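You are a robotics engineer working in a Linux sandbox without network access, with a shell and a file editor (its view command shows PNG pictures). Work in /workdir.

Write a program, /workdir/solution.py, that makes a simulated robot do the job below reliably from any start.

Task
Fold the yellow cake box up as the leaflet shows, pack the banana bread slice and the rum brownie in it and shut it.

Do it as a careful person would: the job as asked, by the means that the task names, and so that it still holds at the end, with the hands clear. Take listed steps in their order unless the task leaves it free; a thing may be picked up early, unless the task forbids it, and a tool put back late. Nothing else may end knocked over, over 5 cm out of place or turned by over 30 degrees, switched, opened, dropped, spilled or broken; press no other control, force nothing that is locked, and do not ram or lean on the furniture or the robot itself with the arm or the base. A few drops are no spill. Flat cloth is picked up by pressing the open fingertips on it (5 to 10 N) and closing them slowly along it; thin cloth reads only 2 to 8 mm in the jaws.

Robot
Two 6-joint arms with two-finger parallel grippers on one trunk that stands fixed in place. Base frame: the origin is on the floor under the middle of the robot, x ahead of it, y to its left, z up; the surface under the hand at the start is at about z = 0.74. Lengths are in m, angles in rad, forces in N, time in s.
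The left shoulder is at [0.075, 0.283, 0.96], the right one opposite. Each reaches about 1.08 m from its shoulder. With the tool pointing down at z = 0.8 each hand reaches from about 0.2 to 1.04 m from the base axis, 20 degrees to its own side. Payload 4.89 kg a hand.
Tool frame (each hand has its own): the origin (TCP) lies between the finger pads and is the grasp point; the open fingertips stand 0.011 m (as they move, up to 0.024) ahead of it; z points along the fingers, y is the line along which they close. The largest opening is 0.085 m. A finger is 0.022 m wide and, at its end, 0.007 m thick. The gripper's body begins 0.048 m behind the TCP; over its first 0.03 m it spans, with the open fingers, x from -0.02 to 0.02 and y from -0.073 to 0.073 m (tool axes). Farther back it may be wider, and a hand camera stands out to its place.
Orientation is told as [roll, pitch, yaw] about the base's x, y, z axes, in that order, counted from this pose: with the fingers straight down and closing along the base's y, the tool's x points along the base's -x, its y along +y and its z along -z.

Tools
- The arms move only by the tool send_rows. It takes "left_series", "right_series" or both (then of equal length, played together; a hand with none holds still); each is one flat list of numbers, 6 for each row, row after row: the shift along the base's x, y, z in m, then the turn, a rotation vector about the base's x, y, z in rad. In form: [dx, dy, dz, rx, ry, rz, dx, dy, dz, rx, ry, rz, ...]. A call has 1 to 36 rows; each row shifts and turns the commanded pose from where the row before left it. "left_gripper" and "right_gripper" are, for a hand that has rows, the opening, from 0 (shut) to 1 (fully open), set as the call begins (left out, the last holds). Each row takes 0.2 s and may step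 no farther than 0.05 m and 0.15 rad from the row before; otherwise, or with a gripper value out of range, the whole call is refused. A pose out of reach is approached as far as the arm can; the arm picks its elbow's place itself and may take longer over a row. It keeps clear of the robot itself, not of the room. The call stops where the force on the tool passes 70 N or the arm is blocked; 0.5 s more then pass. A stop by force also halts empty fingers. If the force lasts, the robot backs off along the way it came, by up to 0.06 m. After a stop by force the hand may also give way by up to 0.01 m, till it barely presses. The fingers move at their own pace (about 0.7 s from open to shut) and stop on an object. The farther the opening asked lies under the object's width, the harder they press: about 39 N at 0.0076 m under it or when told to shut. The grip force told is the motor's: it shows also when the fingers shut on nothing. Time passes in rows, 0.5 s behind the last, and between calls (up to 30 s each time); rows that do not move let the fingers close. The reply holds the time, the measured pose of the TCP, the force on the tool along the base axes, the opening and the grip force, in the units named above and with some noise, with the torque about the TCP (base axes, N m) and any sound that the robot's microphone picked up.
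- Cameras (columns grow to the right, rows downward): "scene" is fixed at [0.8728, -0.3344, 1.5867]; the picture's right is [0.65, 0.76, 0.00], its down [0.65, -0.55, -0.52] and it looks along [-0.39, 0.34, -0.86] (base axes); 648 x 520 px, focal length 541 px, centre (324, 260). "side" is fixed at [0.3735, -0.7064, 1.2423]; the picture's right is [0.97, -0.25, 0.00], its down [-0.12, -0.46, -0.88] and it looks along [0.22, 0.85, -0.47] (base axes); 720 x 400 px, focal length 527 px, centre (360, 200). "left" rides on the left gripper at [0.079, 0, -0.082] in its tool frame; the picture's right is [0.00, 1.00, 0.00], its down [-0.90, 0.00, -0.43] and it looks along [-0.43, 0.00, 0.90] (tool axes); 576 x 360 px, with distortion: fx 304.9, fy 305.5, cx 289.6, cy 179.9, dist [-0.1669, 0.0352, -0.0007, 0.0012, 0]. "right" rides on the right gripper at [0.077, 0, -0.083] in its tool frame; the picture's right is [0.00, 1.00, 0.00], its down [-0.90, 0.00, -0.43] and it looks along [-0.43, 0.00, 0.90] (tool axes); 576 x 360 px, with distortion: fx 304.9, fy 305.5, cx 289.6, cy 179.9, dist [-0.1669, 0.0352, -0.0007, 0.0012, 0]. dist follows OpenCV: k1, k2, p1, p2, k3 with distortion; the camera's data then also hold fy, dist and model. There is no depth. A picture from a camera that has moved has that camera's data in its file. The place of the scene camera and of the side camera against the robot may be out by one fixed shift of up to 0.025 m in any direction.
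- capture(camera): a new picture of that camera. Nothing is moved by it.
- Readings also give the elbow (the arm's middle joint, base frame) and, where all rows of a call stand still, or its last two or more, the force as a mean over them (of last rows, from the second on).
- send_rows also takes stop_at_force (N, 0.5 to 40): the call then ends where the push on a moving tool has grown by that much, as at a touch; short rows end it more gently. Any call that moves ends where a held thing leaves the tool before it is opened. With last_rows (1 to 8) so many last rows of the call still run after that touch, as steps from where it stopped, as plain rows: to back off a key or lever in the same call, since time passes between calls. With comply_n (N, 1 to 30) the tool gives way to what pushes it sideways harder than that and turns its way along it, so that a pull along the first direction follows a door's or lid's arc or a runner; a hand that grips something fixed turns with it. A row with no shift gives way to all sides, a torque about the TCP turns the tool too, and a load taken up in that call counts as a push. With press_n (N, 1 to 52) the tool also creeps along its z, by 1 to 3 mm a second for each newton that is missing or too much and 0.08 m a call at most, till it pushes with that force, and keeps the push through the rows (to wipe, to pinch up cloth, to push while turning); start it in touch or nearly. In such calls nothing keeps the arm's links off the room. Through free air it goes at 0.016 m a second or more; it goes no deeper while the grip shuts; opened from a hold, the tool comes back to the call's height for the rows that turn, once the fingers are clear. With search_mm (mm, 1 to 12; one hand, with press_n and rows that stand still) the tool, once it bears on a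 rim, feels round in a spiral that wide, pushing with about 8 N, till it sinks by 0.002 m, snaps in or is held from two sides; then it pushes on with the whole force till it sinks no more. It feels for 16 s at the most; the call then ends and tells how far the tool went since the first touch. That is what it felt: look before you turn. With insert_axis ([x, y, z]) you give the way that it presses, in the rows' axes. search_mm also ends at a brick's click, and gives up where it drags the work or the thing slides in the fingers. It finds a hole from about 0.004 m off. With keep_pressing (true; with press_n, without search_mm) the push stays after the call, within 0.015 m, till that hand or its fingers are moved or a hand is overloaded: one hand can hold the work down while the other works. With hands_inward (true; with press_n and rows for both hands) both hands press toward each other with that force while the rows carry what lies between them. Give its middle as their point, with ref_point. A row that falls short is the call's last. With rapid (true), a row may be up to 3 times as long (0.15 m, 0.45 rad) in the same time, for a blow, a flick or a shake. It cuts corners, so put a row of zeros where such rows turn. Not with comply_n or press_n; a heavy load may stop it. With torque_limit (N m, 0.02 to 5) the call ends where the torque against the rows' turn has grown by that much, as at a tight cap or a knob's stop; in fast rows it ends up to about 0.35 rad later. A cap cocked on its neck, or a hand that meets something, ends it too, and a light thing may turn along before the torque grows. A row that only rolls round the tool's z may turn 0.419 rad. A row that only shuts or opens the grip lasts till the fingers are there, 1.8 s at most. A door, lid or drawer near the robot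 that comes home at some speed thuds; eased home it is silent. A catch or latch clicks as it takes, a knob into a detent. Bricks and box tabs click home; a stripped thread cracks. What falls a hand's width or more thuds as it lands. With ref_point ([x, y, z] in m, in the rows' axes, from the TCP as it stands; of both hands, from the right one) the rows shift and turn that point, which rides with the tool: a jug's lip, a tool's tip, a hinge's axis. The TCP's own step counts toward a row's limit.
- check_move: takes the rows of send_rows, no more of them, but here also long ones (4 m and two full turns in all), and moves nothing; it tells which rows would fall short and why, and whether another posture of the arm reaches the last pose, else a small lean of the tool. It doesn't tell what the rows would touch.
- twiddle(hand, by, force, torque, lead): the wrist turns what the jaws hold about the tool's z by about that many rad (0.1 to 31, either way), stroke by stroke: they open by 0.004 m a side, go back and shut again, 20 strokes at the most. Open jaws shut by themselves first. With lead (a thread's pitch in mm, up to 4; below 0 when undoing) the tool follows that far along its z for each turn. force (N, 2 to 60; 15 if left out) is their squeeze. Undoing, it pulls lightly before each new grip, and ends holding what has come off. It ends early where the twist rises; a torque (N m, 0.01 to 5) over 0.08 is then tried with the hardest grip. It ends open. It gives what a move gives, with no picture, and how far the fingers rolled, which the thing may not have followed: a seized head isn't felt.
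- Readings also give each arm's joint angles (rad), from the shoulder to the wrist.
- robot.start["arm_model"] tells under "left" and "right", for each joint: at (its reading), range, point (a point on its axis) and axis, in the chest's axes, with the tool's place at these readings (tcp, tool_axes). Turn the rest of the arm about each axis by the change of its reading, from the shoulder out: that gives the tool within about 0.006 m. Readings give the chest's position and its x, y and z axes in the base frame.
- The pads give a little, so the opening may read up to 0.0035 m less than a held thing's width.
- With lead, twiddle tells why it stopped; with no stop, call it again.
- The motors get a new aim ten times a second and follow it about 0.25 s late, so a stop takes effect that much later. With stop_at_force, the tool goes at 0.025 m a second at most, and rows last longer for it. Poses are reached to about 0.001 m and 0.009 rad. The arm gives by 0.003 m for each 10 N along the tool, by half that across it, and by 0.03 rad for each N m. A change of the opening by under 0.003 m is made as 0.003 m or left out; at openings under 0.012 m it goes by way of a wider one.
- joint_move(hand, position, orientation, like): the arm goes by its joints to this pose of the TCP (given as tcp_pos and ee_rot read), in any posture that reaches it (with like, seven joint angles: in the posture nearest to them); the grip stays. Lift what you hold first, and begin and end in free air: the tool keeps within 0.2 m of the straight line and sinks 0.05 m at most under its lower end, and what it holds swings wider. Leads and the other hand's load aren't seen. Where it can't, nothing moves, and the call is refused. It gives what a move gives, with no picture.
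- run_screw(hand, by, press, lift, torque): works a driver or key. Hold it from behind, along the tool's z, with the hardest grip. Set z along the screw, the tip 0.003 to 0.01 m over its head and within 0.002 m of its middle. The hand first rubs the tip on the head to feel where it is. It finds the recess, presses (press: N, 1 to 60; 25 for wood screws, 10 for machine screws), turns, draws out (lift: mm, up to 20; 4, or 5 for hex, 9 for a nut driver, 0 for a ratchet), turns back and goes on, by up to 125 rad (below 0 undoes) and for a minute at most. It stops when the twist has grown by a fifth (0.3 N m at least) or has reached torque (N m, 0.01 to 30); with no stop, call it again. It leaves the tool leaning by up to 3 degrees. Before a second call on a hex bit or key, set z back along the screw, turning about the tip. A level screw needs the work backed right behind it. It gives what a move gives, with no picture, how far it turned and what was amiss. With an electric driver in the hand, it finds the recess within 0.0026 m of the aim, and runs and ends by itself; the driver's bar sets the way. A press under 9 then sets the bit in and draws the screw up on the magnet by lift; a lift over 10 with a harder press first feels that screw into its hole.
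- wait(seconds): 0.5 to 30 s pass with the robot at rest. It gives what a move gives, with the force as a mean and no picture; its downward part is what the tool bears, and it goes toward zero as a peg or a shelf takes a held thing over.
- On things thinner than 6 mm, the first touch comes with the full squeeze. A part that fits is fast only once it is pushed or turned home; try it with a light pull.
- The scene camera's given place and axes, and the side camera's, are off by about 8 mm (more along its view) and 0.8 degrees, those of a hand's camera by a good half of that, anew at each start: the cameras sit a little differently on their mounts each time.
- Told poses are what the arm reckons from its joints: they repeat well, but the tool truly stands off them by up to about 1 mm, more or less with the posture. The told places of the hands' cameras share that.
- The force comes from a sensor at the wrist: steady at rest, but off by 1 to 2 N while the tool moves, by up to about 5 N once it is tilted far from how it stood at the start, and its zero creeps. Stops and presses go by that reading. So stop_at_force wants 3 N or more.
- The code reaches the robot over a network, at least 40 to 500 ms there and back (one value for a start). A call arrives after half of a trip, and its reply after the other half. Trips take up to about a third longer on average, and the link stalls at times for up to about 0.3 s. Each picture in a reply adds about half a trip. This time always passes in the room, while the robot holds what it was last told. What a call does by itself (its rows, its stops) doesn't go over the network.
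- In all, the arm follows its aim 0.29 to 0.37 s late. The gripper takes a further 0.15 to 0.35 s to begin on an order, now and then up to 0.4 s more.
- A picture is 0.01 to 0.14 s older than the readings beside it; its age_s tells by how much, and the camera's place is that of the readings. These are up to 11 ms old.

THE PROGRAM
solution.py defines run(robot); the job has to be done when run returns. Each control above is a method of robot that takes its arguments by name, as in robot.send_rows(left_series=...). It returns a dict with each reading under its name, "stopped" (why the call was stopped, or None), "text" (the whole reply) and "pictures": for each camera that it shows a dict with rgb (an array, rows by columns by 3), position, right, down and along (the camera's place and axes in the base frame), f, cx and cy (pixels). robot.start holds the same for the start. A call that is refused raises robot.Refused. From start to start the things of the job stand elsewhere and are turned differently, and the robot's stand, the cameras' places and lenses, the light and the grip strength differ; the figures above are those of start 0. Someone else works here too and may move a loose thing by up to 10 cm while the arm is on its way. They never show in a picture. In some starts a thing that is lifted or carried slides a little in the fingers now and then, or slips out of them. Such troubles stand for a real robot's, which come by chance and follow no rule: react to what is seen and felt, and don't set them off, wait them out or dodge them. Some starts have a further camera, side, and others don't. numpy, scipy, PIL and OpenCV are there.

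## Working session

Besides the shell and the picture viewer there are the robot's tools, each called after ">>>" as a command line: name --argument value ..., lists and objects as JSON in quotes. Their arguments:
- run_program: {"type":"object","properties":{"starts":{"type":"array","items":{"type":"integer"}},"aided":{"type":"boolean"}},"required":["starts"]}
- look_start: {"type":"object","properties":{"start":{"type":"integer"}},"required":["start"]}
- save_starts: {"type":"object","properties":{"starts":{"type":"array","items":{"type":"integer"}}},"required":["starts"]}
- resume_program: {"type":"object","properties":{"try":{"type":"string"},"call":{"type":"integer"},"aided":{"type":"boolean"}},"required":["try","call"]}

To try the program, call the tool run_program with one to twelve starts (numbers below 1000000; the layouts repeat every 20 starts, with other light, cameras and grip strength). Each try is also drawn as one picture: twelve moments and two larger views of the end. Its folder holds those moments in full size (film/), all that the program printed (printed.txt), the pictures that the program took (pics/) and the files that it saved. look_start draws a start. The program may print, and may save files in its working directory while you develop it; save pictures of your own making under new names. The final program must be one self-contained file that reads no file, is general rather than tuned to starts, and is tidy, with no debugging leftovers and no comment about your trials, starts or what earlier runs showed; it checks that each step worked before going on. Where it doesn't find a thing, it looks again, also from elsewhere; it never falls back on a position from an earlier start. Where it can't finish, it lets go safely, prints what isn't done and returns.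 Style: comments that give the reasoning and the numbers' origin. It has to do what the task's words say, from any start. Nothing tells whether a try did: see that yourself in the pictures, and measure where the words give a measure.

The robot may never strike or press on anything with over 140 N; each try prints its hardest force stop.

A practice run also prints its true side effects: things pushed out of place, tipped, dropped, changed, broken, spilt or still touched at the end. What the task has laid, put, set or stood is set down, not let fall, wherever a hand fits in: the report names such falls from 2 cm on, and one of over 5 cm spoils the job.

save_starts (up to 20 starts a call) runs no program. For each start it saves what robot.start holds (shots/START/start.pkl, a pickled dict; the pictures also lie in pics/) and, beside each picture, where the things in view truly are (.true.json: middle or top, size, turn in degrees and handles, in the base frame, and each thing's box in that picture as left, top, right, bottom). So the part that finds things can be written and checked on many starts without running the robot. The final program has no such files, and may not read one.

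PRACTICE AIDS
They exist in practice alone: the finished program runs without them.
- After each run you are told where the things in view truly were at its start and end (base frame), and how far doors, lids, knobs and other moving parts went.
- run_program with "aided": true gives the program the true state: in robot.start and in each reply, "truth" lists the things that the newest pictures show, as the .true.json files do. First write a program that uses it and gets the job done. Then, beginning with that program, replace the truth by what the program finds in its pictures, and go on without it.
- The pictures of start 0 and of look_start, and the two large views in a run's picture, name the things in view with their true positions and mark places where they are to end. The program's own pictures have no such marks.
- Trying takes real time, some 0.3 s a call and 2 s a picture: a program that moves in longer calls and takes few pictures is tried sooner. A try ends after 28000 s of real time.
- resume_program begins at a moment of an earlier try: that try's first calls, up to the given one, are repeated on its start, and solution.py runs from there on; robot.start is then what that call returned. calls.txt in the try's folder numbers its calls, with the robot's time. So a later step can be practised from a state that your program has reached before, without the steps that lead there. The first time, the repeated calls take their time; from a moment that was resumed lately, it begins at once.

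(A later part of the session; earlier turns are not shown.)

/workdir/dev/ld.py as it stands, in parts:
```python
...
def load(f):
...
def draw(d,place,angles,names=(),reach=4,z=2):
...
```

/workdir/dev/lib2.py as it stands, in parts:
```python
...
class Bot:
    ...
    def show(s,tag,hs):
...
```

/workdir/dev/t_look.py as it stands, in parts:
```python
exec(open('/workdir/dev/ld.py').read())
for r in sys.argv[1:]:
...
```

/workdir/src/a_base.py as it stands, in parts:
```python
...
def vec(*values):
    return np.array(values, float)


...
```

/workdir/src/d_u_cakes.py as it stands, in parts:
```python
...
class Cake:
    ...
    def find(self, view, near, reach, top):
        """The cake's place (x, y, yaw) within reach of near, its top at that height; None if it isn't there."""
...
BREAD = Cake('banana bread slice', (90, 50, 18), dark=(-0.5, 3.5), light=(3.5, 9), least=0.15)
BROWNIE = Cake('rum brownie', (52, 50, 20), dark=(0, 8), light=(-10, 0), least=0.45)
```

```bash
cd /workdir; cat src/d_table.py src/d_u_cakes.py src/e_arms.py src/f_shapes.py; cat dev/tail.py; cat lg.sh; cat dev/ld.py
```

```text
# ---------------------------------------------------------------- the table from above

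CELL = 3.0
CORNER = vec(90, -540)  # the map's first cell; rows run along x, columns along y
CELLS = np.dstack([*np.mgrid[90:1050:CELL, -540:540:CELL], np.full((320, 360), TABLE)])


def disc(radius):
    size = 2 * round(radius / CELL) + 1
    return cv2.getStructuringElement(cv2.MORPH_ELLIPSE, (size, size))


def search_box(views, place, angles, yaws):
    """The place, anywhere on the table and at one of the yaws, where the box best covers the yellow."""
    maps = []
    for view in views:
        yellow, seen = view.flatten(view.yellow, CELLS)
        maps.append(np.clip((yellow - 0.65) * 8, -1, 1) * seen)
    best, found = -np.inf, place
    for yaw in yaws:
        score = 0
        for view, yellow in zip(views, maps):
            eye = view.eye()
            cast = (eye + (face - eye) * (eye[2] - TABLE) / (eye[2] - face[:, 2:])
                    for face in faces((*place[:2], yaw), angles))
            shape = paint((241, 241), ((face[:, 1::-1] - place[1::-1]) / CELL + 120 for face in cast))
            pattern = 2.0 * shape - cv2.dilate(shape, disc(24))
            score = score + cv2.filter2D(yellow, -1, pattern, borderType=cv2.BORDER_CONSTANT)
        if score.max() > best:
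            best, found = score.max(), vec(*CELLS.reshape(-1, 3)[score.argmax(), :2], yaw)
    return found


def clearance_map(views, place, angles):
    """For each cell, its distance from the nearest thing or from the table's edge (below 0 inside them)."""
    under = paint(CELLS.shape[:2], ((face[:, 1::-1] - CORNER[::-1]) / CELL for face in faces(place, angles)))
    around = cv2.dilate(under, disc(45)) > cv2.dilate(under, disc(9))
    looks = []
    for view in views:
        colour, seen = view.flatten(cv2.GaussianBlur(view.rgb, (0, 0), 0.8), CELLS)
        seen &= view.flatten(view.cover(place, angles), CELLS)[0] == 0
        if np.sum(seen & around) > 200:
            light = colour.sum(2) + 20
            look = np.dstack([light, (colour[..., 0] - colour[..., 2]) / light])
            looks.append(np.where(seen[..., None], look / np.median(look[seen & around], 0), np.inf))
    looks = np.sort(looks, 0)
    count = np.isfinite(looks[..., 0]).sum(0)
    light = np.take_along_axis(looks[..., 0], count[None] * 6 // 10, 0)[0]
    warmth = np.take_along_axis(looks[..., 1], count[None] * 3 // 10, 0)[0]
    # Against the wood round the box, the room's floor has under 0.6 of the light, and the boards and
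    # the leaflet under 0.6 of the warmth. Shadows are dark and warm, so the quantiles lean away from them.
    free = (count > 0) & (light > 0.62) & (warmth > 0.76) | (cv2.dilate(under, disc(3)) > 0)
    free = cv2.morphologyEx(free.astype(np.uint8), cv2.MORPH_CLOSE, disc(3))
    labels = cv2.connectedComponents(cv2.morphologyEx(free, cv2.MORPH_OPEN, disc(12)))[1]
    free = (labels == labels[under > 0].max()).astype(np.uint8)
    return CELL * (cv2.distanceTransform(free, cv2.DIST_L2, 5) - cv2.distanceTransform(1 - free, cv2.DIST_L2, 5))


def crowding(clearance, places, points, margin):
    """For each place of the box, how far the worst of its points is short of the margin."""
    places = np.atleast_2d(places)
    spin = np.exp(1j * np.radians(places[:, 2:]))
    spots = (places[:, :1] + 1j * places[:, 1:2] + spin * (points[:, :2] @ (1, 1j)) - CORNER @ (1, 1j)) / CELL
    return np.maximum(margin - sample(clearance, np.stack([spots.imag, spots.real], -1)).min(1), 0)


class Need:
    """What a step needs: free table under these points of the box frame, and the box's x in a range."""

    def __init__(self, x_range, *lines):
        self.x_range = x_range
        self.points = np.concatenate([np.linspace(a, b, 7) for a, b in lines] or [np.zeros((1, 2))])

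    def shortfall(self, clearance, places, footprint, margin):
        places = np.atleast_2d(places)
        x, y, yaw = places.T
        out_of_reach = sum(np.maximum(np.abs(value - (low + high) / 2) - (high - low) / 2 + margin * share, 0)
                           for value, (low, high), share in ((x, self.x_range, 1), (y, (-150, 110), 1), (yaw, (-16, 22), 0.3)))
        return out_of_reach + crowding(clearance, places, np.concatenate([self.points, footprint]), margin)


def choose_place(clearance, place, footprint, needs):
    """The place for the box that suits the first need best, then the later ones, and is near."""
    best = []
    for yaw in {place[2], *np.arange(-12.0, 19.0, 3.0)}:
        places = vec(*place[:2], yaw) + np.mgrid[-180:181:4, -120:121:4, :1].reshape(3, -1).T
        cost = 10 * needs[0].shortfall(clearance, places, footprint, 5)
        cost += needs[0].shortfall(clearance, places, footprint, 14)
        for need in needs[1:]:
            cost += 0.3 * np.minimum(need.shortfall(clearance, places, footprint[::4], 10), 15)
        cost += 0.02 * np.linalg.norm((places - place) * (1, 1, 3), axis=1)
        best += [(cost[i], *places[i]) for i in cost.argsort()[:60]]
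    cost, places = np.array(best)[:, 0], np.array(best)[:, 1:]
    now = crowding(clearance, place, footprint, 2)
    for share in np.linspace(0.15, 0.9, 6):
        cost += 5 * np.maximum(crowding(clearance, place + share * (places - place), footprint, 2) - now, 0)
    return places[cost.argmin()]
# ---------------------------------------------------------------- the cakes

class Cake:
    """A cake, known by a step from dark to light on all four sides: the bread's crust against its
    crumb, the brownie against whatever it lies on. The bands count inward from the outline."""

    def __init__(self, name, size, dark, light, least):
        self.name, self.size, self.dark, self.light, self.least = name, size, dark, light, least

    def patterns(self, yaw, cell):
        """For each side its light band less its dark band, and last the cake's middle."""
        half = int(np.hypot(*self.size[:2]) / 2 / cell) + int(10 / cell)
        c, s = cos_sin(yaw)
        x, y = np.mgrid[-half:half + 1, -half:half + 1] * cell
        u, v = (c * x + s * y, self.size[0] / 2), (c * y - s * x, self.size[1] / 2)
        for (out, depth), (along, width) in ((u, v), (v, u)):
            for sign in (1, -1):
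                light, dark = (np.clip(np.minimum(depth - sign * out - a, b - depth + sign * out) / cell + 0.5, 0, 1)
                               * (np.abs(along) < width - 7) for a, b in (self.light, self.dark))
                yield light / light.sum() - dark / dark.sum()
        middle = (np.abs(u[0]) < u[1] - 8) & (np.abs(v[0]) < v[1] - 8)
        yield middle / middle.sum()

    def find(self, view, near, reach, top):
        """The cake's place (x, y, yaw) within reach of near, its top at that height; None if it isn't there."""
        cell, swing = (1.0, 2) if reach < 60 else (2.0, 6)
        half = int((reach + np.hypot(*self.size[:2]) / 2 + 10) / cell) + 1
        x, y = np.mgrid[-half:half + 1, -half:half + 1] * cell
        spots = np.dstack([near[0] + x, near[1] + y, np.full(x.shape, TABLE + top)])
        colour, seen = view.flatten(cv2.GaussianBlur(view.rgb, (0, 0), 0.6), spots)
        shade = np.log(colour[..., 1] + 10)
        seen &= view.flatten(view.yellow, spots)[0] < 0.75
        redness = np.where(seen, np.log(colour[..., 0] + 10) - shade, -0.3).astype(np.float32)
        best, found = self.least, None
        for yaw in range(0, 180, swing):
            *steps, red = (cv2.matchTemplate(image, pattern.astype(np.float32), cv2.TM_CCORR)
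                           for image, pattern in zip([shade] * 4 + [redness], self.patterns(yaw, cell)))
            # Both cakes are brown, unlike the card, the boards, the paper and the fingers.
            score = np.where((red > 0.12) & (np.min(steps, 0) > self.least / 2), np.mean(steps, 0), 0)
            if score.max() > best:
                offset = (np.array(np.unravel_index(score.argmax(), score.shape)) - len(score) // 2) * cell
                best, found = score.max(), vec(*(near[:2] + offset), yaw)
        return found


BREAD = Cake('banana bread slice', (90, 50, 18), dark=(-0.5, 3.5), light=(3.5, 9), least=0.15)
BROWNIE = Cake('rum brownie', (52, 50, 20), dark=(0, 8), light=(-10, 0), least=0.45)
# ---------------------------------------------------------------- the arms

class Pose:
    """A place of the TCP and the tool's axes."""

    def __init__(self, at, axes):
        self.at, self.axes = np.asarray(at, float), axes

    def shift(self, dx, dy, dz):
        return Pose(self.at + (dx, dy, dz), self.axes)

    def up(self, dz):
        return self.shift(0, 0, dz)

    def placed(self, place):
        return Pose(on_table(place, self.at), rz(place[2]) @ self.axes)

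    def turn_to(self, other):
        return np.degrees(Rotation.from_matrix(other.axes @ self.axes.T).as_rotvec())

    def toward(self, other, share):
        return Pose(self.at + share * (other.at - self.at), turn(self.turn_to(other), share) @ self.axes)


def facing(heading, lean=0):
    """Fingers down, the camera's side toward the heading, and the wrist leaning that way."""
    return rz(heading) @ ry(lean) @ np.diag([1.0, -1.0, -1.0])


def tool_at(point, axes, spot):
    """The pose that brings this spot of the tool frame to the point."""
    return Pose(vec(*point) - axes @ vec(*spot), axes)


def tip_ahead(opening):
    """How far the fingertips stand ahead of the TCP: they swing on links 57 mm long."""
    return 24 - 56.85 + np.sqrt(57.15 ** 2 - (opening / 2 - 5.9) ** 2)


# Spots of the shut fingers, 22 mm wide, and of the camera in the tool frame.
TIP = (0, 0, 24)
CAMERA_EDGE = (11, 0, 24)
FAR_EDGE = (-11, 0, 24)
CAMERA = (78, 0, -82)
OPEN = 85


class Arms:
    """Turns paths of poses in the base frame into the robot's rows."""

    def __init__(self, robot):
        self.robot = robot
        self.reply = robot.start
        self.aim = {hand: self.pose(hand) for hand in HANDS}
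        self.clicks = 0

    def pose(self, hand):
        axes = Rotation.from_euler('xyz', self.reply[hand + '_ee_rot']).as_matrix() @ facing(180)
        return Pose(vec(*self.reply[hand + '_tcp_pos']) * 1000, axes)

    def force(self, hand):
        return vec(*self.reply.get(hand + '_mean force', self.reply[hand + '_ft_force']))

    def note(self, reply):
        self.reply = reply
        self.clicks += sum(line.count('click') for line in reply['text'].splitlines() if 'heard' in line)

    def wait(self, seconds):
        self.note(self.robot.wait(seconds=seconds))

    def move(self, paths, grips=None, step=40, swing=8, rest=0):
        """Take each hand through its poses, by at most step mm and swing degrees a row, then stand
        for rest rows. grips are openings, set as the move begins."""
        rows = {}
        for hand in paths:
            # Presses and stops shift the robot's aim; an unloaded hand stands where it is aimed.
            if np.linalg.norm(self.force(hand)) < 3.2:
                self.aim[hand] = self.pose(hand)
            rows[hand] = [self.aim[hand]]
        for leg in range(max(map(len, paths.values()))):
            ends = {hand: (rows[hand][-1], path[min(leg, len(path) - 1)]) for hand, path in paths.items()}
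            count = int(np.ceil(max(max(np.linalg.norm(b.at - a.at) / step, np.linalg.norm(a.turn_to(b)) / swing, 1)
                                    for a, b in ends.values())))
            for hand, (a, b) in ends.items():
                rows[hand] += [a.toward(b, (k + 1) / count) for k in range(count)]
        rows = {hand: poses[1:] + poses[-1:] * rest for hand, poses in rows.items()}
        orders = {hand + '_gripper': float(np.clip(opening / OPEN, 0, 1)) for hand, opening in (grips or {}).items()}
        while any(rows.values()):
            done = self.send({hand: poses[:36] for hand, poses in rows.items()}, orders)
            rows, orders = {hand: poses[done:] for hand, poses in rows.items()}, {}

    def send(self, rows, orders):
        """One call; returns how many of its rows were done."""
        for hand, poses in rows.items():
            steps = [(*(b.at - a.at) / 1000, *np.radians(a.turn_to(b))) for a, b in zip([self.aim[hand]] + poses, poses)]
            orders = {**orders, hand + '_series': np.ravel(steps).tolist()}
        self.note(self.robot.send_rows(**orders))
        stopped = self.reply['stopped']
        for hand, poses in rows.items():
            # The arm gives 1 mm for 3 N, so under load it may rightly stand short of its aim.
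            short = np.linalg.norm(self.pose(hand).at - poses[-1].at) > 8 + np.linalg.norm(self.force(hand)) / 2
            self.aim[hand] = self.pose(hand) if stopped or short else poses[-1]
            if short and not stopped:
                raise Failed(f'the {hand} hand could not reach its place')
        if not stopped:
            return 36
        if 'held thing' not in stopped:
            raise Failed(stopped)
        # That stop also comes when fingers merely slide off the card. Cakes are watched by the camera.
        return max(1, int(re.search(r'row (\d+)', stopped).group(1)) - 1)

    def press(self, hand, force):
        """Press down with this force, and keep it up until the hand is moved again."""
        for _ in range(4):
            self.note(self.robot.send_rows(**{hand + '_series': [0.0] * 42}, press_n=force, keep_pressing=True,
                                           insert_axis=[0, 0, -1]))
            if not self.reply['stopped'] and self.force(hand)[2] > 0.6 * force:
                return
        raise Failed(f'the {hand} hand found nothing firm to press on')

    def lift(self, hands, height):
        """Straight up from wherever the hands stand, to at least this height over the table."""
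        for hand in hands:
            self.aim[hand] = self.pose(hand).up(-self.force(hand)[2] / 3)
        self.move({hand: [self.pose(hand).up(max(TABLE + height - self.pose(hand).at[2], 15))] for hand in hands},
                  step=30, rest=1)
        for hand in hands:
            self.aim[hand] = self.pose(hand)
# ---------------------------------------------------------------- how the fingers meet the card

def leaning_tip(point, heading, lean):
    """The shut fingers press on the point, while the wrist leans out of the other hand's way."""
    return tool_at(point, facing(heading, lean), CAMERA_EDGE)


class Scoop:
    """Poses that get under the edge of a panel that lies flat on the table, and fold it up.

    The open fingers stand side by side on the table along the edge. One is pushed against the
    edge and raises it by friction; the other slips into the gap and carries the panel round.
    The camera looks at the panel, or stands over it where the hand points away from the robot.
    """

    GAP = 6.0  # twice the card's thickness

    def __init__(self, crease, heading, length, opening, lead=1):
        self.crease, self.heading, self.length = vec(*crease, 0), heading, length
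        self.opening, self.lead = opening, lead
        self.half_span = opening / 2 + 3.3
        self.bite = 3.2  # the arm and the holding hand give this much under a push of 10 N
        self.roll = np.degrees(np.arcsin(self.GAP / 2 / self.half_span))

    def pose(self, out, z, lean, roll, yaw, finger):
        """The first (+1) or second (-1) finger's inner edge is that far out from the crease, at
        height z; roll lifts the first finger and yaw puts it ahead."""
        side = finger * self.lead * self.half_span
        axes = rz(self.heading) @ ry(lean) @ rx(self.lead * roll) @ rz(self.lead * yaw) @ facing(0)
        pose = tool_at(self.crease + rz(self.heading) @ (out, side, z), axes, (-11, -side, tip_ahead(self.opening)))
        return Pose(pose.at, axes @ rz(180)) if self.heading == 0 else pose

    def beside(self, gap, z=-0.5):
        """The first finger, that far outside the edge."""
        return self.pose(self.length + gap, z, -5, -1, 7, 1)

    def slip_under(self):
        out = self.length - self.bite - 0.4
        poses = [self.pose(out, (self.GAP + 0.2) * k - 0.5, -5, (self.roll + 1) * k - 1, 7, 1) for k in np.linspace(0.2, 1, 5)]
        poses += [self.pose(out, self.GAP - 0.3, -5 * k, self.roll, 7 * k, 1) for k in (0.66, 0.33, 0)]
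        return poses + [self.pose(out, -0.3, 0, self.roll, -6 * k, -1) for k in (0.33, 0.66, 1)]

    def at(self, angle, most_lean=20):
        """The pose that holds the panel at this angle: first its edge rides on the leaning finger,
        later the fingertip pushes its face."""
        c, s = cos_sin(angle)
        rise = self.length * s - (self.GAP - 1)
        lean = min(most_lean, np.degrees(np.arcsin(np.clip(rise / 26, 0, 1)))) * np.interp(angle, (80, 110), (1, 0.4))
        overlap = np.interp(angle + most_lean, (62, 88), (self.GAP - 1, 11))
        reach = self.length - np.interp(angle + lean, (45, 65), (self.bite, 0))
        out, z = vec(reach * c + 1.5 * s, 1.5 + reach * s - 1.5 * c) - overlap * vec(*cos_sin(max(90 - lean, angle)))
        return self.pose(out, max(z, -0.3), lean, self.roll * np.interp(rise, (2, 14), (1, 0)),
                         np.interp(rise, (14, 26), (-6, 0)), -1)

    def arc(self, end, most_lean=20):
        """From the gap up to the end angle; the edge rises slowly while it can still slip off."""
        angles = [np.degrees(np.arcsin((self.GAP - 1) / self.length))]
        while angles[-1] < end:
            angles.append(min(end, angles[-1] + np.degrees(np.interp(angles[-1], (20, 50), (2, 4.5)) / self.length)))
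        return [self.at(angle, most_lean) for angle in angles[1:]]

    def back(self, start, end, most_lean=20):
        return [self.at(angle, most_lean) for angle in np.linspace(start, end, 9)[1:]]


def behind_ear(hand, end, angle):
    """The shut fingers behind an ear (end = -1 front, +1 back) that is folded by this angle."""
    c, s = cos_sin(angle)
    return tool_at((end * (68.2 + 34 * c + 14 * s), SIGN[hand] * (88 - 34 * s + 14 * c), 14), facing(90 * SIGN[hand]), TIP)


def across(point, lean, opening, finger=0, y=-5):
    """Jaws that close along the box's x, leaning toward the robot. The point (x, z) is that of the
    near fingertip (+1), the far one (-1) or the middle between them."""
    return tool_at((point[0], y, point[1]), ry(-lean) @ facing(-90), (0, finger * opening / 2, tip_ahead(opening)))


def on_panel(name, x, **angles):
    """The point (x, z) of a panel's outer face that lay at x on the flat blank."""
    return folded(name, (x, 0, 0), angles)[::2]


def fork(front, inner, clear=0, opening=5):
    """The jaws astride the inner wall, 8 mm beyond its crease; inner counts from the flat."""
    point = on_panel('inner', -131.8 - clear, front=front, inner=inner - front) + 1.5 * vec(*cos_sin(90 - inner))
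    return across(point, 90 - inner, opening)


def behind_lid(back, lid, lean=5, x=238.6, y=-30):
    """The shut fingers, leaning away from the robot, behind the lid near its end. While the lid
    leans farther than they do, its end rides on them instead."""
    if back + lid >= 90 - lean:
        point = on_panel('lid', x, back=back, lid=lid)
    else:
        point = on_panel('lid', 249.6, back=back, lid=lid) - 11 * vec(*cos_sin(90 - lean))
    return tool_at((point[0], y, point[1]), facing(180, -lean), CAMERA_EDGE)


CAGE = 56  # the opening that takes the corner between lid and flap
CAGE_Y = -22


def over_lid(back, lid, x=237.6):
    """The far one of the open fingers does as behind_lid; the near one stands before the flap."""
    if back + lid >= 80:
        point = on_panel('lid', x, back=back, lid=lid)
    else:
        point = on_panel('lid', 249.6, back=back, lid=lid) - 12 * vec(*cos_sin(80))
    return across(point, -10, CAGE, -1, CAGE_Y)


# ================================================================ DEV ONLY
import sys, pickle, traceback
np.set_printoptions(precision=1, suppress=True, linewidth=200)
_run, _Job = run, Job
class Job(_Job):
    def __init__(self, robot):
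        _Job.__init__(self, robot); Spy.job = self
class Spy:
    job = None
    def __init__(s, robot):
        s.r = robot; s.start = robot.start; s.Refused = robot.Refused; s.n = 0; s.log = open('log.txt', 'w'); s.seen = {}; s.T = {}; s.stage = None; s.take(robot.start)
    def take(s, reply):
        out = []
        for t in reply.get('truth', []):
            s.T[t['name']] = t
            if 'now' in t:
                k = ''.join(w[0] for w in t['name'].split()[3:]).upper() + ('d' if t['name'].endswith(' lid') else '')
                if abs(t['now'] - s.seen.get(k, 0)) > 0.9: out.append(k + f"={t['now']:.0f}"); s.seen[k] = t['now']
        b = [t for t in reply.get('truth', []) if t['name'] == 'yellow cake box']
        if b and s.job:
            b = b[0]; p = s.job.place; q = (vec(*b['centre']) * 1000 - (p[0], p[1], 741.5)) @ rz(p[2]); ya = (b['yaw'] + 90 - p[2] + 180) % 360 - 180
            if np.abs(q).max() > 1.6 or abs(ya) > 1 or b['tilt']: out.append(f"box={q.round(0)},{ya:.0f},{b['tilt']}")
        return ' '.join(sorted(out))
    def where(s):
        fr = [f for f in traceback.extract_stack() if f.name not in ('go', 'move', 'send', 'call', 'where', 'wait', 'picture', '<listcomp>', '<module>') and f.filename == run.__code__.co_filename]
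        return '/'.join(f.name for f in fr if f.name not in ('run', 'attempt')) + f':{fr[-1].lineno}'
    def __getattr__(s, name):
        def call(**kw):
            r = getattr(s.r, name)(**kw); s.n += 1; w = s.where(); j = s.job
            o = f'[{s.n}] {w}'
            if name == 'capture':
                if SAVE: pickle.dump(dict(pic={**r['pictures'][kw['camera']], 'rgb': cv2.imencode('.png', r['pictures'][kw['camera']]['rgb'])[1]}, hand=kw['camera'], truth=r.get('truth'), place=j.place, angles=dict(j.angles), mounts=j.mounts, where=w, seen=dict(s.seen)), open(f'p{s.n:03d}.pkl', 'wb'))
                o += f' CAP {kw["camera"]} place={j.place}'
            for h in HANDS:
                if h + '_series' in kw:
                    R = Rotation.from_euler('xyz', r[h + '_ee_rot']).as_matrix() @ facing(180)
                    tip = (vec(*r[h + '_tcp_pos']) * 1000 + R[:, 2] * tip_ahead(r[h + '_opening'] * 1000) - (*j.place[:2], TABLE)) @ rz(j.place[2])
                    F = vec(*r.get(h + '_mean force', r[h + '_ft_force'])) @ rz(j.place[2])
                    o += f" {h[0]}({tip[0]:.0f} {tip[1]:.0f} {tip[2]:.1f}) F({F[0]:.0f} {F[1]:.0f} {F[2]:.0f}) w{r[h + '_opening'] * 1000:.0f}/{r[h + '_grip_force']:.0f}"
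            if r.get('stopped'): o += ' STOP ' + r['stopped'][:110]
            o += ''.join(' ' + l[:80] for l in r.get('text', '').splitlines() if 'heard' in l)
            if name == 'send_rows': s.text = r['text']
            print(o, '|', s.take(r), file=s.log, flush=True)
            return r
        return call
SAVE = True
def run(robot):
    spy = Spy(robot)
    try: _run(spy)
    finally:
        print(spy.n, 'calls', ' '.join(f'{k}={v:.0f}' for k, v in sorted(spy.seen.items())))
#!/bin/bash
# lg.sh run pattern : short log lines
grep -E "$2" /workdir/runs/$1*/log.txt | grep -vE "stand_back|view_from|locate|/hold:" | sed -E 's/make_room\///; s/STOP stopped in row ([0-9]+) \((left|right) hand\): the held thing[^|]*/HT\1 /; s/ \| *$//' | cut -c1-150
import sys,pickle,time,glob,os
exec(''.join(open(f).read()+'\n' for f in sorted(glob.glob('/workdir/src/*.py'))))
np.set_printoptions(precision=1,suppress=True,linewidth=170)
NM={'front wall':'front','wall top':'rim','inner wall':'inner','back wall':'back','lid flap':'flap','left lid wing':'left wing','right lid wing':'right wing'}
KEY={'FW':'front','WT':'rim','IW':'inner','BW':'back','Ld':'lid','LF':'flap','LLW':'left wing','RLW':'right wing','LS':'left side','RS':'right side','LFE':'left front ear','RFE':'right front ear','LBE':'left back ear','RBE':'right back ear'}
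def load(f):
    d=pickle.load(open(f,'rb')); d['pic']['rgb']=cv2.imdecode(d['pic']['rgb'],1); d['view']=View(d['pic'],d['mounts'][d['hand']])
    d['true_angles']={KEY[k]:v for k,v in d['seen'].items()}; d['true']=None
    A=[];Q=[]
    for t in d['truth'] or []:
        n=t['name'][16:]; n=NM.get(n,n)
        if 'now' in t and n in PANELS: d['true_angles'][n]=t['now']
        if t['name']=='yellow cake box': d['true']=vec(t['centre'][0]*1000,t['centre'][1]*1000,t['yaw']+90); A.append((0,0)); Q.append(d['true'][:2])
    loc={'right side':(0,-86.5),'left side':(0,86.5),'back wall':(71.6,0),'front wall':(-71.5,0)}
    for t in d['truth'] or []:
        n=t['name'][16:]
        if n in loc: A.append(loc[n]); Q.append(vec(*t['pivot'][:2])*1000)
        if n in ('lid','lid flap') and abs(t['centre'][2]-0.7415)<0.0011 and abs(t['now'])<.6: A.append((183.4 if n=='lid' else 267.7,0)); Q.append(vec(*t['centre'][:2])*1000)
    if len(A)>3:
        za=np.array(A)@[1,1j]; zb=np.array(Q)@[1,1j]; a=np.angle(np.sum((zb-zb.mean())*np.conj(za-za.mean()))); t=zb.mean()-np.exp(1j*a)*za.mean(); d['true']=vec(t.real,t.imag,np.degrees(a))
    return d
def steady(angles):
    j=Job.__new__(Job); j.angles=angles; return j.steady_panels()
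def draw(d,place,angles,names=(),reach=4,z=2):
    v=d['view']; im=cv2.resize(d['pic']['rgb'][:,:,::-1],None,fx=z,fy=z,interpolation=cv2.INTER_CUBIC)
    if names:
        P,px,n,_=card_edges(v,place,angles,names,reach); e=np.sum((px-v.project(on_table(place,P)))*n,1)
        for p,ee in zip(px,e): cv2.circle(im,tuple(np.round((p+.5)*z).astype(int)),2,(0,255,0) if abs(ee)<.7 else (0,0,255) if ee>0 else (255,0,0),-1)
    else:
        for f in list(faces(place,angles))[::2]: cv2.polylines(im,[np.round((v.project(f)+.5)*z).astype(np.int32)],True,(255,0,0),1)
    return im
```

```bash
cd /workdir; ls runs/052* | head; ./lg.sh 052 pack
```

```text
calls.txt
film
film.png
log.txt
p003.pkl
p004.pkl
p007.pkl
p009.pkl
p011.pkl
p015.pkl
[233] pack:990 l(118 234 100.3) F(1 1 1) w85/0 | box=[ 3.  2. -0.],0,0
[234] pack:991 CAP left place=[513.   -9.3   2. ] | box=[ 3.  2. -0.],0,0
[235] pack:994 l(136 281 38.3) F(-0 1 0) w64/0 | box=[ 3.  2. -0.],0,0
[236] pack:996 l(135 282 8.9) F(0 0 1) w64/0 | box=[ 3.  2. -0.],0,0
[237] pack:998 l(136 281 8.0) F(-1 3 5) w65/2 | box=[ 3.  2. -0.],0,0
[238] pack:999 l(137 281 7.9) F(-2 1 11) w44/3 HT4 | box=[ 3.  2. -0.],0,0
[239] pack:999 l(136 281 7.8) F(-2 0 13) w47/10 | box=[ 3.  2. -0.],0,0
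[240] pack:1000 CAP left place=[513.   -9.3   2. ] | box=[ 3.  2. -0.],0,0
[241] pack:1003 l(136 281 61.3) F(-1 -0 0) w46/0 | box=[ 3.  2. -0.],0,0
[242] pack:1004 CAP left place=[513.   -9.3   2. ] | box=[ 3.  2. -0.],0,0
[243] pack:1005 l(2 25 62.6) F(-1 1 1) w46/0 | box=[ 3.  2. -0.],0,0
[244] pack:1006 CAP left place=[513.   -9.3   2. ] | box=[ 3.  2. -0.],0,0
[245] pack:1007 l(1 23 16.4) F(0 1 1) w46/0 | box=[ 3.  2. -0.],0,0
[246] pack:1008 l(2 24 4.6) F(-0 -0 0) w46/0 | box=[ 3.  2. -0.],0,0
[247] pack:1009 l(2 24 7.5) F(-1 0 1) w56/0 | box=[ 3.  2. -0.],0,0
[248] pack:1010 l(1 24 77.0) F(-1 1 -0) w56/0 | box=[ 3.  2. -0.],0,0
[255] pack:990 r(130 -273 99.8) F(-2 -0 3) w85/0 | box=[ 4.  0. -1.],0,0
[256] pack:991 CAP right place=[512.5  -7.4   1.8] | box=[ 4.  0. -1.],0,0
[257] pack:994 r(87 -295 38.5) F(1 0 0) w64/0 | box=[ 4.  0. -1.],0,0
[258] pack:996 r(87 -296 8.8) F(1 -0 1) w64/0 | box=[ 4.  0. -1.],0,0
[259] pack:998 r(87 -295 7.6) F(-0 -0 4) w64/0 | box=[ 4.  0. -1.],0,0
[260] pack:999 r(88 -295 7.6) F(-0 -0 12) w46/7 | box=[ 4.  0. -1.],0,0
[261] pack:1000 CAP right place=[512.5  -7.4   1.8] | box=[ 4.  0. -1.],0,0
[262] pack:1003 r(86 -295 62.0) F(1 0 0) w44/2 | box=[ 4.  0. -1.],0,0
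[263] pack:1004 CAP right place=[512.5  -7.4   1.8] | box=[ 4.  0. -1.],0,0
[264] pack:1005 r(2 -38 61.4) F(1 -0 1) w44/2 | box=[ 4.  0. -1.],0,0
[265] pack:1006 CAP right place=[512.5  -7.4   1.8] | box=[ 4.  0. -1.],0,0
[266] pack:1007 r(2 -39 15.2) F(1 0 1) w44/2 | box=[ 4.  0. -1.],0,0
[267] pack:1008 r(1 -39 5.5) F(1 1 1) w44/2 | box=[ 4.  0. -1.],0,0
[268] pack:1009 r(1 -39 6.6) F(1 0 1) w56/0 | box=[ 4.  0. -1.],0,0
[269] pack:1010 r(1 -39 77.6) F(0 -0 0) w56/0 | box=[ 4.  0. -1.],0,0
```

```bash
cd /workdir; cat > dev/show.py <<'E'
exec(open('/workdir/dev/ld.py').read())
# show.py out cols scale run n...
out,cols,sc,run_=sys.argv[1],int(sys.argv[2]),float(sys.argv[3]),sys.argv[4]
ims=[]
for n in sys.argv[5:]:
    d=pickle.load(open(glob.glob(f'/workdir/runs/{run_}*/p{int(n):03d}.pkl')[0],'rb'))
    im=cv2.resize(cv2.imdecode(d['pic']['rgb'],1)[:,:,::-1],(int(576*sc),int(360*sc))); im=np.ascontiguousarray(im); cv2.putText(im,n,(4,16),0,.6,(255,255,255),2); ims.append(im)
while len(ims)%cols: ims.append(ims[0]*0)
cv2.imwrite(out,np.vstack([np.hstack(ims[i:i+cols]) for i in range(0,len(ims),cols)]))
E
python3 dev/show.py v.png 3 0.9 052 234 240 242 256 261 263; python3 - <<'E'
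exec(open('/workdir/dev/ld.py').read())
for n in (234,240,256,261):
    d=load(glob.glob(f'/workdir/runs/052*/p{n}.pkl')[0])
    for t in d['truth']:
        if 'box' not in t['name']: print(n,t['name'],t['centre'],t.get('size'),t.get('yaw'))
    if n in(234,256):
        c=BREAD if n==234 else BROWNIE
        tt=[t for t in d['truth'] if t['name']==c.name][0]
        print('found',c.find(d['view'],vec(*tt['centre'])*1000,30,8+c.size[2]))
E
```

```text
234 banana bread slice [0.641, 0.279, 0.757] [0.09, 0.05, 0.018] -108.0
234 rum brownie [0.61, -0.298, 0.758] [0.052, 0.05, 0.02] 121.0
234 green cake board [0.641, 0.279, 0.744] [0.14, 0.12, 0.008] -104.0
found [639. 276.  72.]
240 banana bread slice [0.641, 0.278, 0.757] [0.09, 0.05, 0.018] -108.0
240 rum brownie [0.61, -0.298, 0.758] [0.052, 0.05, 0.02] 121.0
240 green cake board [0.64, 0.279, 0.744] [0.14, 0.12, 0.008] -104.0
256 banana bread slice [0.64, 0.278, 0.757] [0.09, 0.05, 0.018] -108.0
256 rum brownie [0.61, -0.298, 0.758] [0.052, 0.05, 0.02] 121.0
256 white cake board [0.61, -0.298, 0.744] [0.14, 0.12, 0.008] 117.0
found [ 609. -300.  122.]
261 banana bread slice [0.64, 0.278, 0.757] [0.09, 0.05, 0.018] -108.0
261 rum brownie [0.609, -0.299, 0.758] [0.052, 0.05, 0.02] 122.0
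261 white cake board [0.612, -0.297, 0.744] [0.14, 0.12, 0.008] 118.0
```

View /workdir/v.png

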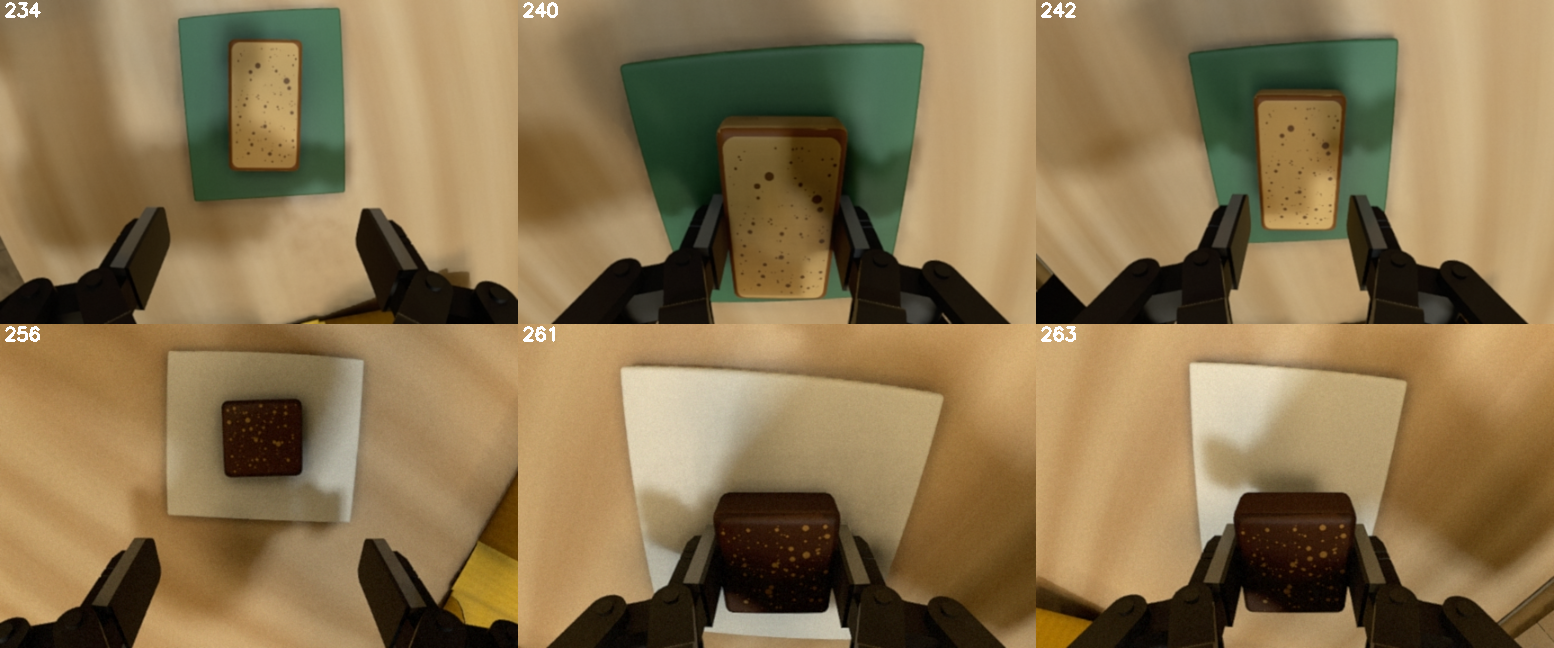

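```bash
cd /workdir; grep -E "fold_back|fold_flap|fold_wing|raise_lid" runs/052*/log.txt | grep -v "get_under" | sed -E 's/make_room\///; s/STOP stopped in row ([0-9]+) \((left|right) hand\): the held thing[^|]*/HT\1 /; s/ \| *$//' | cut -c1-170; grep CAP runs/052*/log.txt | grep "locate" | cut -c1-130 | awk 'NR%2==0'
```

```text
[141] fold_back/slide:781 l(233 43 10.9) F(0 0 0) w0/25 r(-24 -34 11.8) F(1 -0 0) w0/20 | box=[3. 2. 0.],0,0
[142] fold_back/slide:783 l(232 44 2.7) F(-3 2 10) w0/23 r(-25 -35 3.6) F(-0 -3 11) w0/23 | box=[ 3.  2. -0.],0,0
[143] fold_back/slide:784 l(175 47 2.6) F(4 1 8) w0/23 r(-81 -32 3.8) F(5 -1 11) w0/23 | box=[-46.   7.  -0.],-1,0
[144] fold_back/locate/stand_back/lift:546 l(232 44 104.0) F(-0 -0 -0) w0/25 r(-25 -34 105.4) F(1 -1 -1) w0/20 | box=[13.  3.  0.],-1,0
[145] fold_back/locate/stand_back:701 l(29 182 296.5) F(-1 1 -0) w85/0 r(30 -183 296.5) F(-0 -1 -0) w85/0 | box=[13.  3.  0.],-1,0
[146] fold_back/locate:713 CAP left place=[502.1  -9.4   2.8] | box=[13.  3.  0.],-1,0
[147] fold_back/locate:713 CAP right place=[502.1  -9.4   2.8] | box=[13.  3.  0.],-1,0
[148] fold_back/hold_rim/hold:749 l(-79 10 56.8) F(0 -0 0) w0/20 | box=[3. 2. 0.],-0,0
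[149] fold_back/hold_rim/hold:750 l(-79 11 46.6) F(1 0 -0) w0/20 | box=[3. 2. 0.],-0,0
[150] fold_back/hold_rim/hold/press:536 l(-78 10 44.6) F(-6 7 31) w0/23 | FW=91 box=[ 3.  2. -0.],-0,0
[151] fold_back/look_again/view_from:694 r(40 -94 225.5) F(1 -1 -1) w85/0 | LFE=91 RFE=91 box=[ 3.  2. -0.],-0,0
[152] fold_back/look_again/view_from:695 CAP right place=[512.1  -7.8   2.5] | box=[ 3.  2. -0.],-0,0
[157] fold_back:907 r(223 -30 153.9) F(2 -1 1) w30/0 | Ld=25
[158] fold_back:907 r(21 -29 194.3) F(1 -1 1) w30/0 | BW=88
[159] fold_back:908 r(248 -30 253.6) F(0 -1 1) w30/0 | BW=36 LF=2 Ld=11
[160] fold_back:913 r(88 -31 64.9) F(2 0 1) w0/27
[161] fold_back:914 r(132 -30 4.4) F(-1 -0 8) w0/23 | BW=-0 Ld=5
[162] fold_back:915 r(110 -30 49.5) F(3 -1 -0) w0/26 | BW=5 Ld=7
[167] fold_flap/hold_lid:890 l(153 30 75.5) F(-2 -1 -0) w0/26 | box=[ 3.  0. -1.],0,0
[168] fold_flap/hold_lid:891 l(180 29 16.3) F(-1 -1 0) w0/25 | box=[4. 0. 6.],0,5
[169] fold_flap/hold_lid:892 l(181 30 6.6) F(-3 -1 2) w0/23 | box=[ 5.  0. 21.],0,12
[170] fold_flap/hold_lid/press:536 l(181 29 5.9) F(-8 1 21) w0/23 | box=[ 5.  0. 21.],0,12
[171] fold_flap/look_at_lid/look_again/view_from:694 r(39 -95 225.0) F(1 -1 -0) w85/0 | box=[ 5.  0. 21.],0,12
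[172] fold_flap/look_at_lid/look_again/view_from:695 CAP right place=[511.8  -7.6   1.8] | box=[ 5.  0. 21.],0,12
[177] fold_flap:925 r(261 -31 26.9) F(4 -2 1) w30/0 | LF=93 box=[ 2.  2. 20.],-0,12
[178] fold_flap:926 r(290 -31 13.5) F(0 -1 2) w30/0 | LF=47 box=[ 2.  2. 20.],-0,12
[183] fold_wing/hold_lid:890 l(158 20 78.8) F(-2 -1 -0) w0/26 | box=[ 3.  3. -0.],-0,0
[184] fold_wing/hold_lid:891 l(185 19 16.6) F(-2 -1 -0) w0/26 | box=[4. 3. 8.],-0,6
[185] fold_wing/hold_lid:892 l(185 20 6.7) F(-1 -1 1) w0/23 | box=[ 6.  2. 22.],-0,13
[186] fold_wing/hold_lid/press:536 l(185 20 6.0) F(-7 1 21) w0/23 | box=[ 6.  2. 22.],-0,13
[187] fold_wing/look_at_lid/look_again/view_from:694 r(40 -94 225.3) F(1 -1 0) w85/0 | box=[ 6.  2. 22.],-0,13
[188] fold_wing/look_at_lid/look_again/view_from:695 CAP right place=[512.2  -8.7   2. ] | box=[ 6.  2. 22.],-0,13
[194] fold_wing:937 r(194 -71 11.3) F(1 -1 4) w30/0 | RLW=162 box=[ 3.  1. 21.],0,13
[195] fold_wing:938 | box=[ 3.  1. 21.],0,13
[196] fold_wing:939 r(196 -102 19.5) F(0 -0 -1) w30/0 | RLW=97 box=[ 3.  1. 21.],0,13
[201] fold_wing/hold_lid:890 r(158 -19 79.8) F(2 -1 -1) w0/19 | box=[ 3.  3. -0.],0,0
[202] fold_wing/hold_lid:891 r(184 -20 17.4) F(2 -0 0) w0/19 | box=[4. 3. 7.],0,6
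[203] fold_wing/hold_lid:892 r(185 -19 6.3) F(2 -0 2) w0/23 | box=[ 6.  2. 22.],0,14
[204] fold_wing/hold_lid/press:536 r(185 -19 5.7) F(-4 -2 22) w0/23 | box=[ 6.  2. 22.],0,14
[205] fold_wing/look_at_lid/look_again/view_from:694 l(40 94 225.4) F(-1 1 -1) w85/0 | box=[ 6.  2. 22.],0,14
[206] fold_wing/look_at_lid/look_again/view_from:695 CAP left place=[512.2  -8.7   1.9] | box=[ 6.  2. 22.],0,14
[211] fold_wing:937 l(194 71 12.1) F(-1 1 3) w30/0 | LLW=162 box=[ 4.  1. 22.],0,14
[212] fold_wing:938 | box=[ 4.  1. 22.],0,14
[213] fold_wing:939 l(195 102 20.9) F(-1 -1 -1) w30/0 | LLW=98 box=[ 4.  1. 22.],0,14
[218] raise_lid/hold_rim/hold:749 l(-79 11 57.0) F(-0 -0 0) w0/25 | box=[ 3.  3. -0.],0,0
[219] raise_lid/hold_rim/hold:750 l(-79 10 46.4) F(-0 -0 0) w0/25 | box=[ 3.  3. -0.],0,0
[220] raise_lid/hold_rim/hold/press:536 l(-78 10 44.4) F(-5 6 30) w0/22 | FW=91 box=[ 3.  3. -0.],0,0
[221] raise_lid/look_again/view_from:694 r(41 -95 225.0) F(2 -0 0) w85/0 | box=[ 4.  2. -0.],0,0
[222] raise_lid/look_again/view_from:695 CAP right place=[512.1  -9.1   1.8] | box=[ 4.  2. -0.],0,0
[223] raise_lid:946 r(273 -30 49.2) F(0 -1 2) w0/24 | box=[ 3. -0. -1.],0,0
[224] raise_lid:947 r(-1 -30 116.9) F(1 0 1) w0/24 | BW=5 box=[ 3. -0. -1.],0,0
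[225] raise_lid:947 r(-1 -30 116.9) F(1 0 2) w0/24 | box=[ 3. -0. -1.],0,0
[226] raise_lid:949 r(207 -30 187.7) F(0 -0 0) w0/24 | LF=46 box=[ 3. -0. -1.],0,0
[4] survey/locate:713 CAP right place=[480.   0.   0.] | box=[80. -7. -0.],3,0
[37] locate:713 CAP right place=[559.7  -8.2   2.9] | box=[1. 2. 0.],0,0
[53] locate:713 CAP right place=[559.3  -7.7   2.9] | box=[2. 1. 0.],0,0
[69] locate:713 CAP right place=[560.1  -8.7   3. ] | box=[2. 2. 0.],-0,0
[85] locate:713 CAP right place=[561.6  -8.4   3. ] | 
[102] locate:713 CAP right place=[561.7  -8.4   2.9] | box=[1. 2. 0.],0,0
[140] locate:713 CAP right place=[563.   -7.2   2.9] | 
[147] fold_back/make_room/locate:713 CAP right place=[502.1  -9.4   2.8] | box=[13.  3.  0.],-1,0
[166] locate:713 CAP right place=[513.8  -6.3   2.1] | 
[182] locate:713 CAP right place=[515.3  -7.6   2. ] | box=[-0.  2. -0.],-0,0
[200] locate:713 CAP right place=[515.3  -7.3   1.9] | 
[217] locate:713 CAP right place=[514.5  -7.5   1.9] | 
[230] locate:713 CAP right place=[513.   -6.9   1.9] | box=[ 3. -0. -1.],0,0
[252] locate:713 CAP right place=[513.   -9.3   2. ] | box=[ 3.  2. -0.],0,0
[273] locate:713 CAP right place=[512.5  -7.4   1.8] | box=[ 4.  0. -1.],0,0
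[305] locate:713 CAP right place=[513.2  -7.4   1.9] | box=[ 3.  0. -0.],0,0
```

```bash
cd /workdir; cat dev/t_look.py; python3 dev/t_look.py 052 2>&1 | cut -c1-160; python3 - <<'E'
exec(open('/workdir/dev/ld.py').read())
ims=[]
for n in (152,222,228,229):
    f=glob.glob(f'/workdir/runs/052*/p{n}.pkl')
    if not f: continue
    d=load(f[0]); print(n,d['where'],d['true'],d['place'],d['mounts'][d['hand']]); print({k:round(v) for k,v in d['true_angles'].items()})
    ims.append(draw(d,d['true'],d['true_angles']))
cv2.imwrite('v.png',np.vstack(ims[:2]))
E
```

```text
exec(open('/workdir/dev/ld.py').read())
for r in sys.argv[1:]:
  for f in sorted(glob.glob(f'runs/{r}/p*.pkl')):
    d=load(f)
    if 'look_again' not in d['where'] or d['true'] is None: continue
    p,sh=fit_box([d['view']],d['place'],d['angles'],steady(d['angles']))
    print(f[-8:],d['where'][:14],'before',d['place']-d['true'],'after',p-d['true'],round(sh,2))
  print(d['mounts'])
Traceback (most recent call last):
  File "/workdir/dev/t_look.py", line 8, in <module>
    print(d['mounts'])
          ^
NameError: name 'd' is not defined. Did you mean: 'id'?
152 fold_back/look_again/view_from:695 [514.6  -5.6   2.1] [512.1  -7.8   2.5] [-0.4 -0.7  6.  -0.1 -0.  -0.1]
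{'right side': 89, 'right back ear': 95, 'right front ear': 91, 'left side': 89, 'left back ear': 93, 'left front ear': 91, 'inner': 89, 'rim': 90, 'front': 91, 'back': 0, 'lid': 0, 'right wing': 0}
222 raise_lid/look_again/view_from:695 [515.8  -6.6   2. ] [512.1  -9.1   1.8] [-0.4 -0.7  6.  -0.1 -0.  -0.1]
{'right side': 89, 'right back ear': 95, 'right front ear': 90, 'left side': 89, 'left back ear': 93, 'left front ear': 90, 'inner': 90, 'rim': 90, 'front': 91, 'flap': 47, 'lid': 7, 'back': 8, 'right wing': 97, 'left wing': 98}
229 locate:713 [516.  -7.   2.] [513.   -6.9   1.9] [-0.1  1.8 -2.4 -0.1 -0.2 -0.5]
{'right side': 89, 'right back ear': 95, 'right front ear': 90, 'left side': 89, 'left back ear': 93, 'left front ear': 90, 'inner': 90, 'rim': 90, 'front': 89, 'flap': 46, 'lid': 7, 'back': 5, 'right wing': 97, 'left wing': 98}
```

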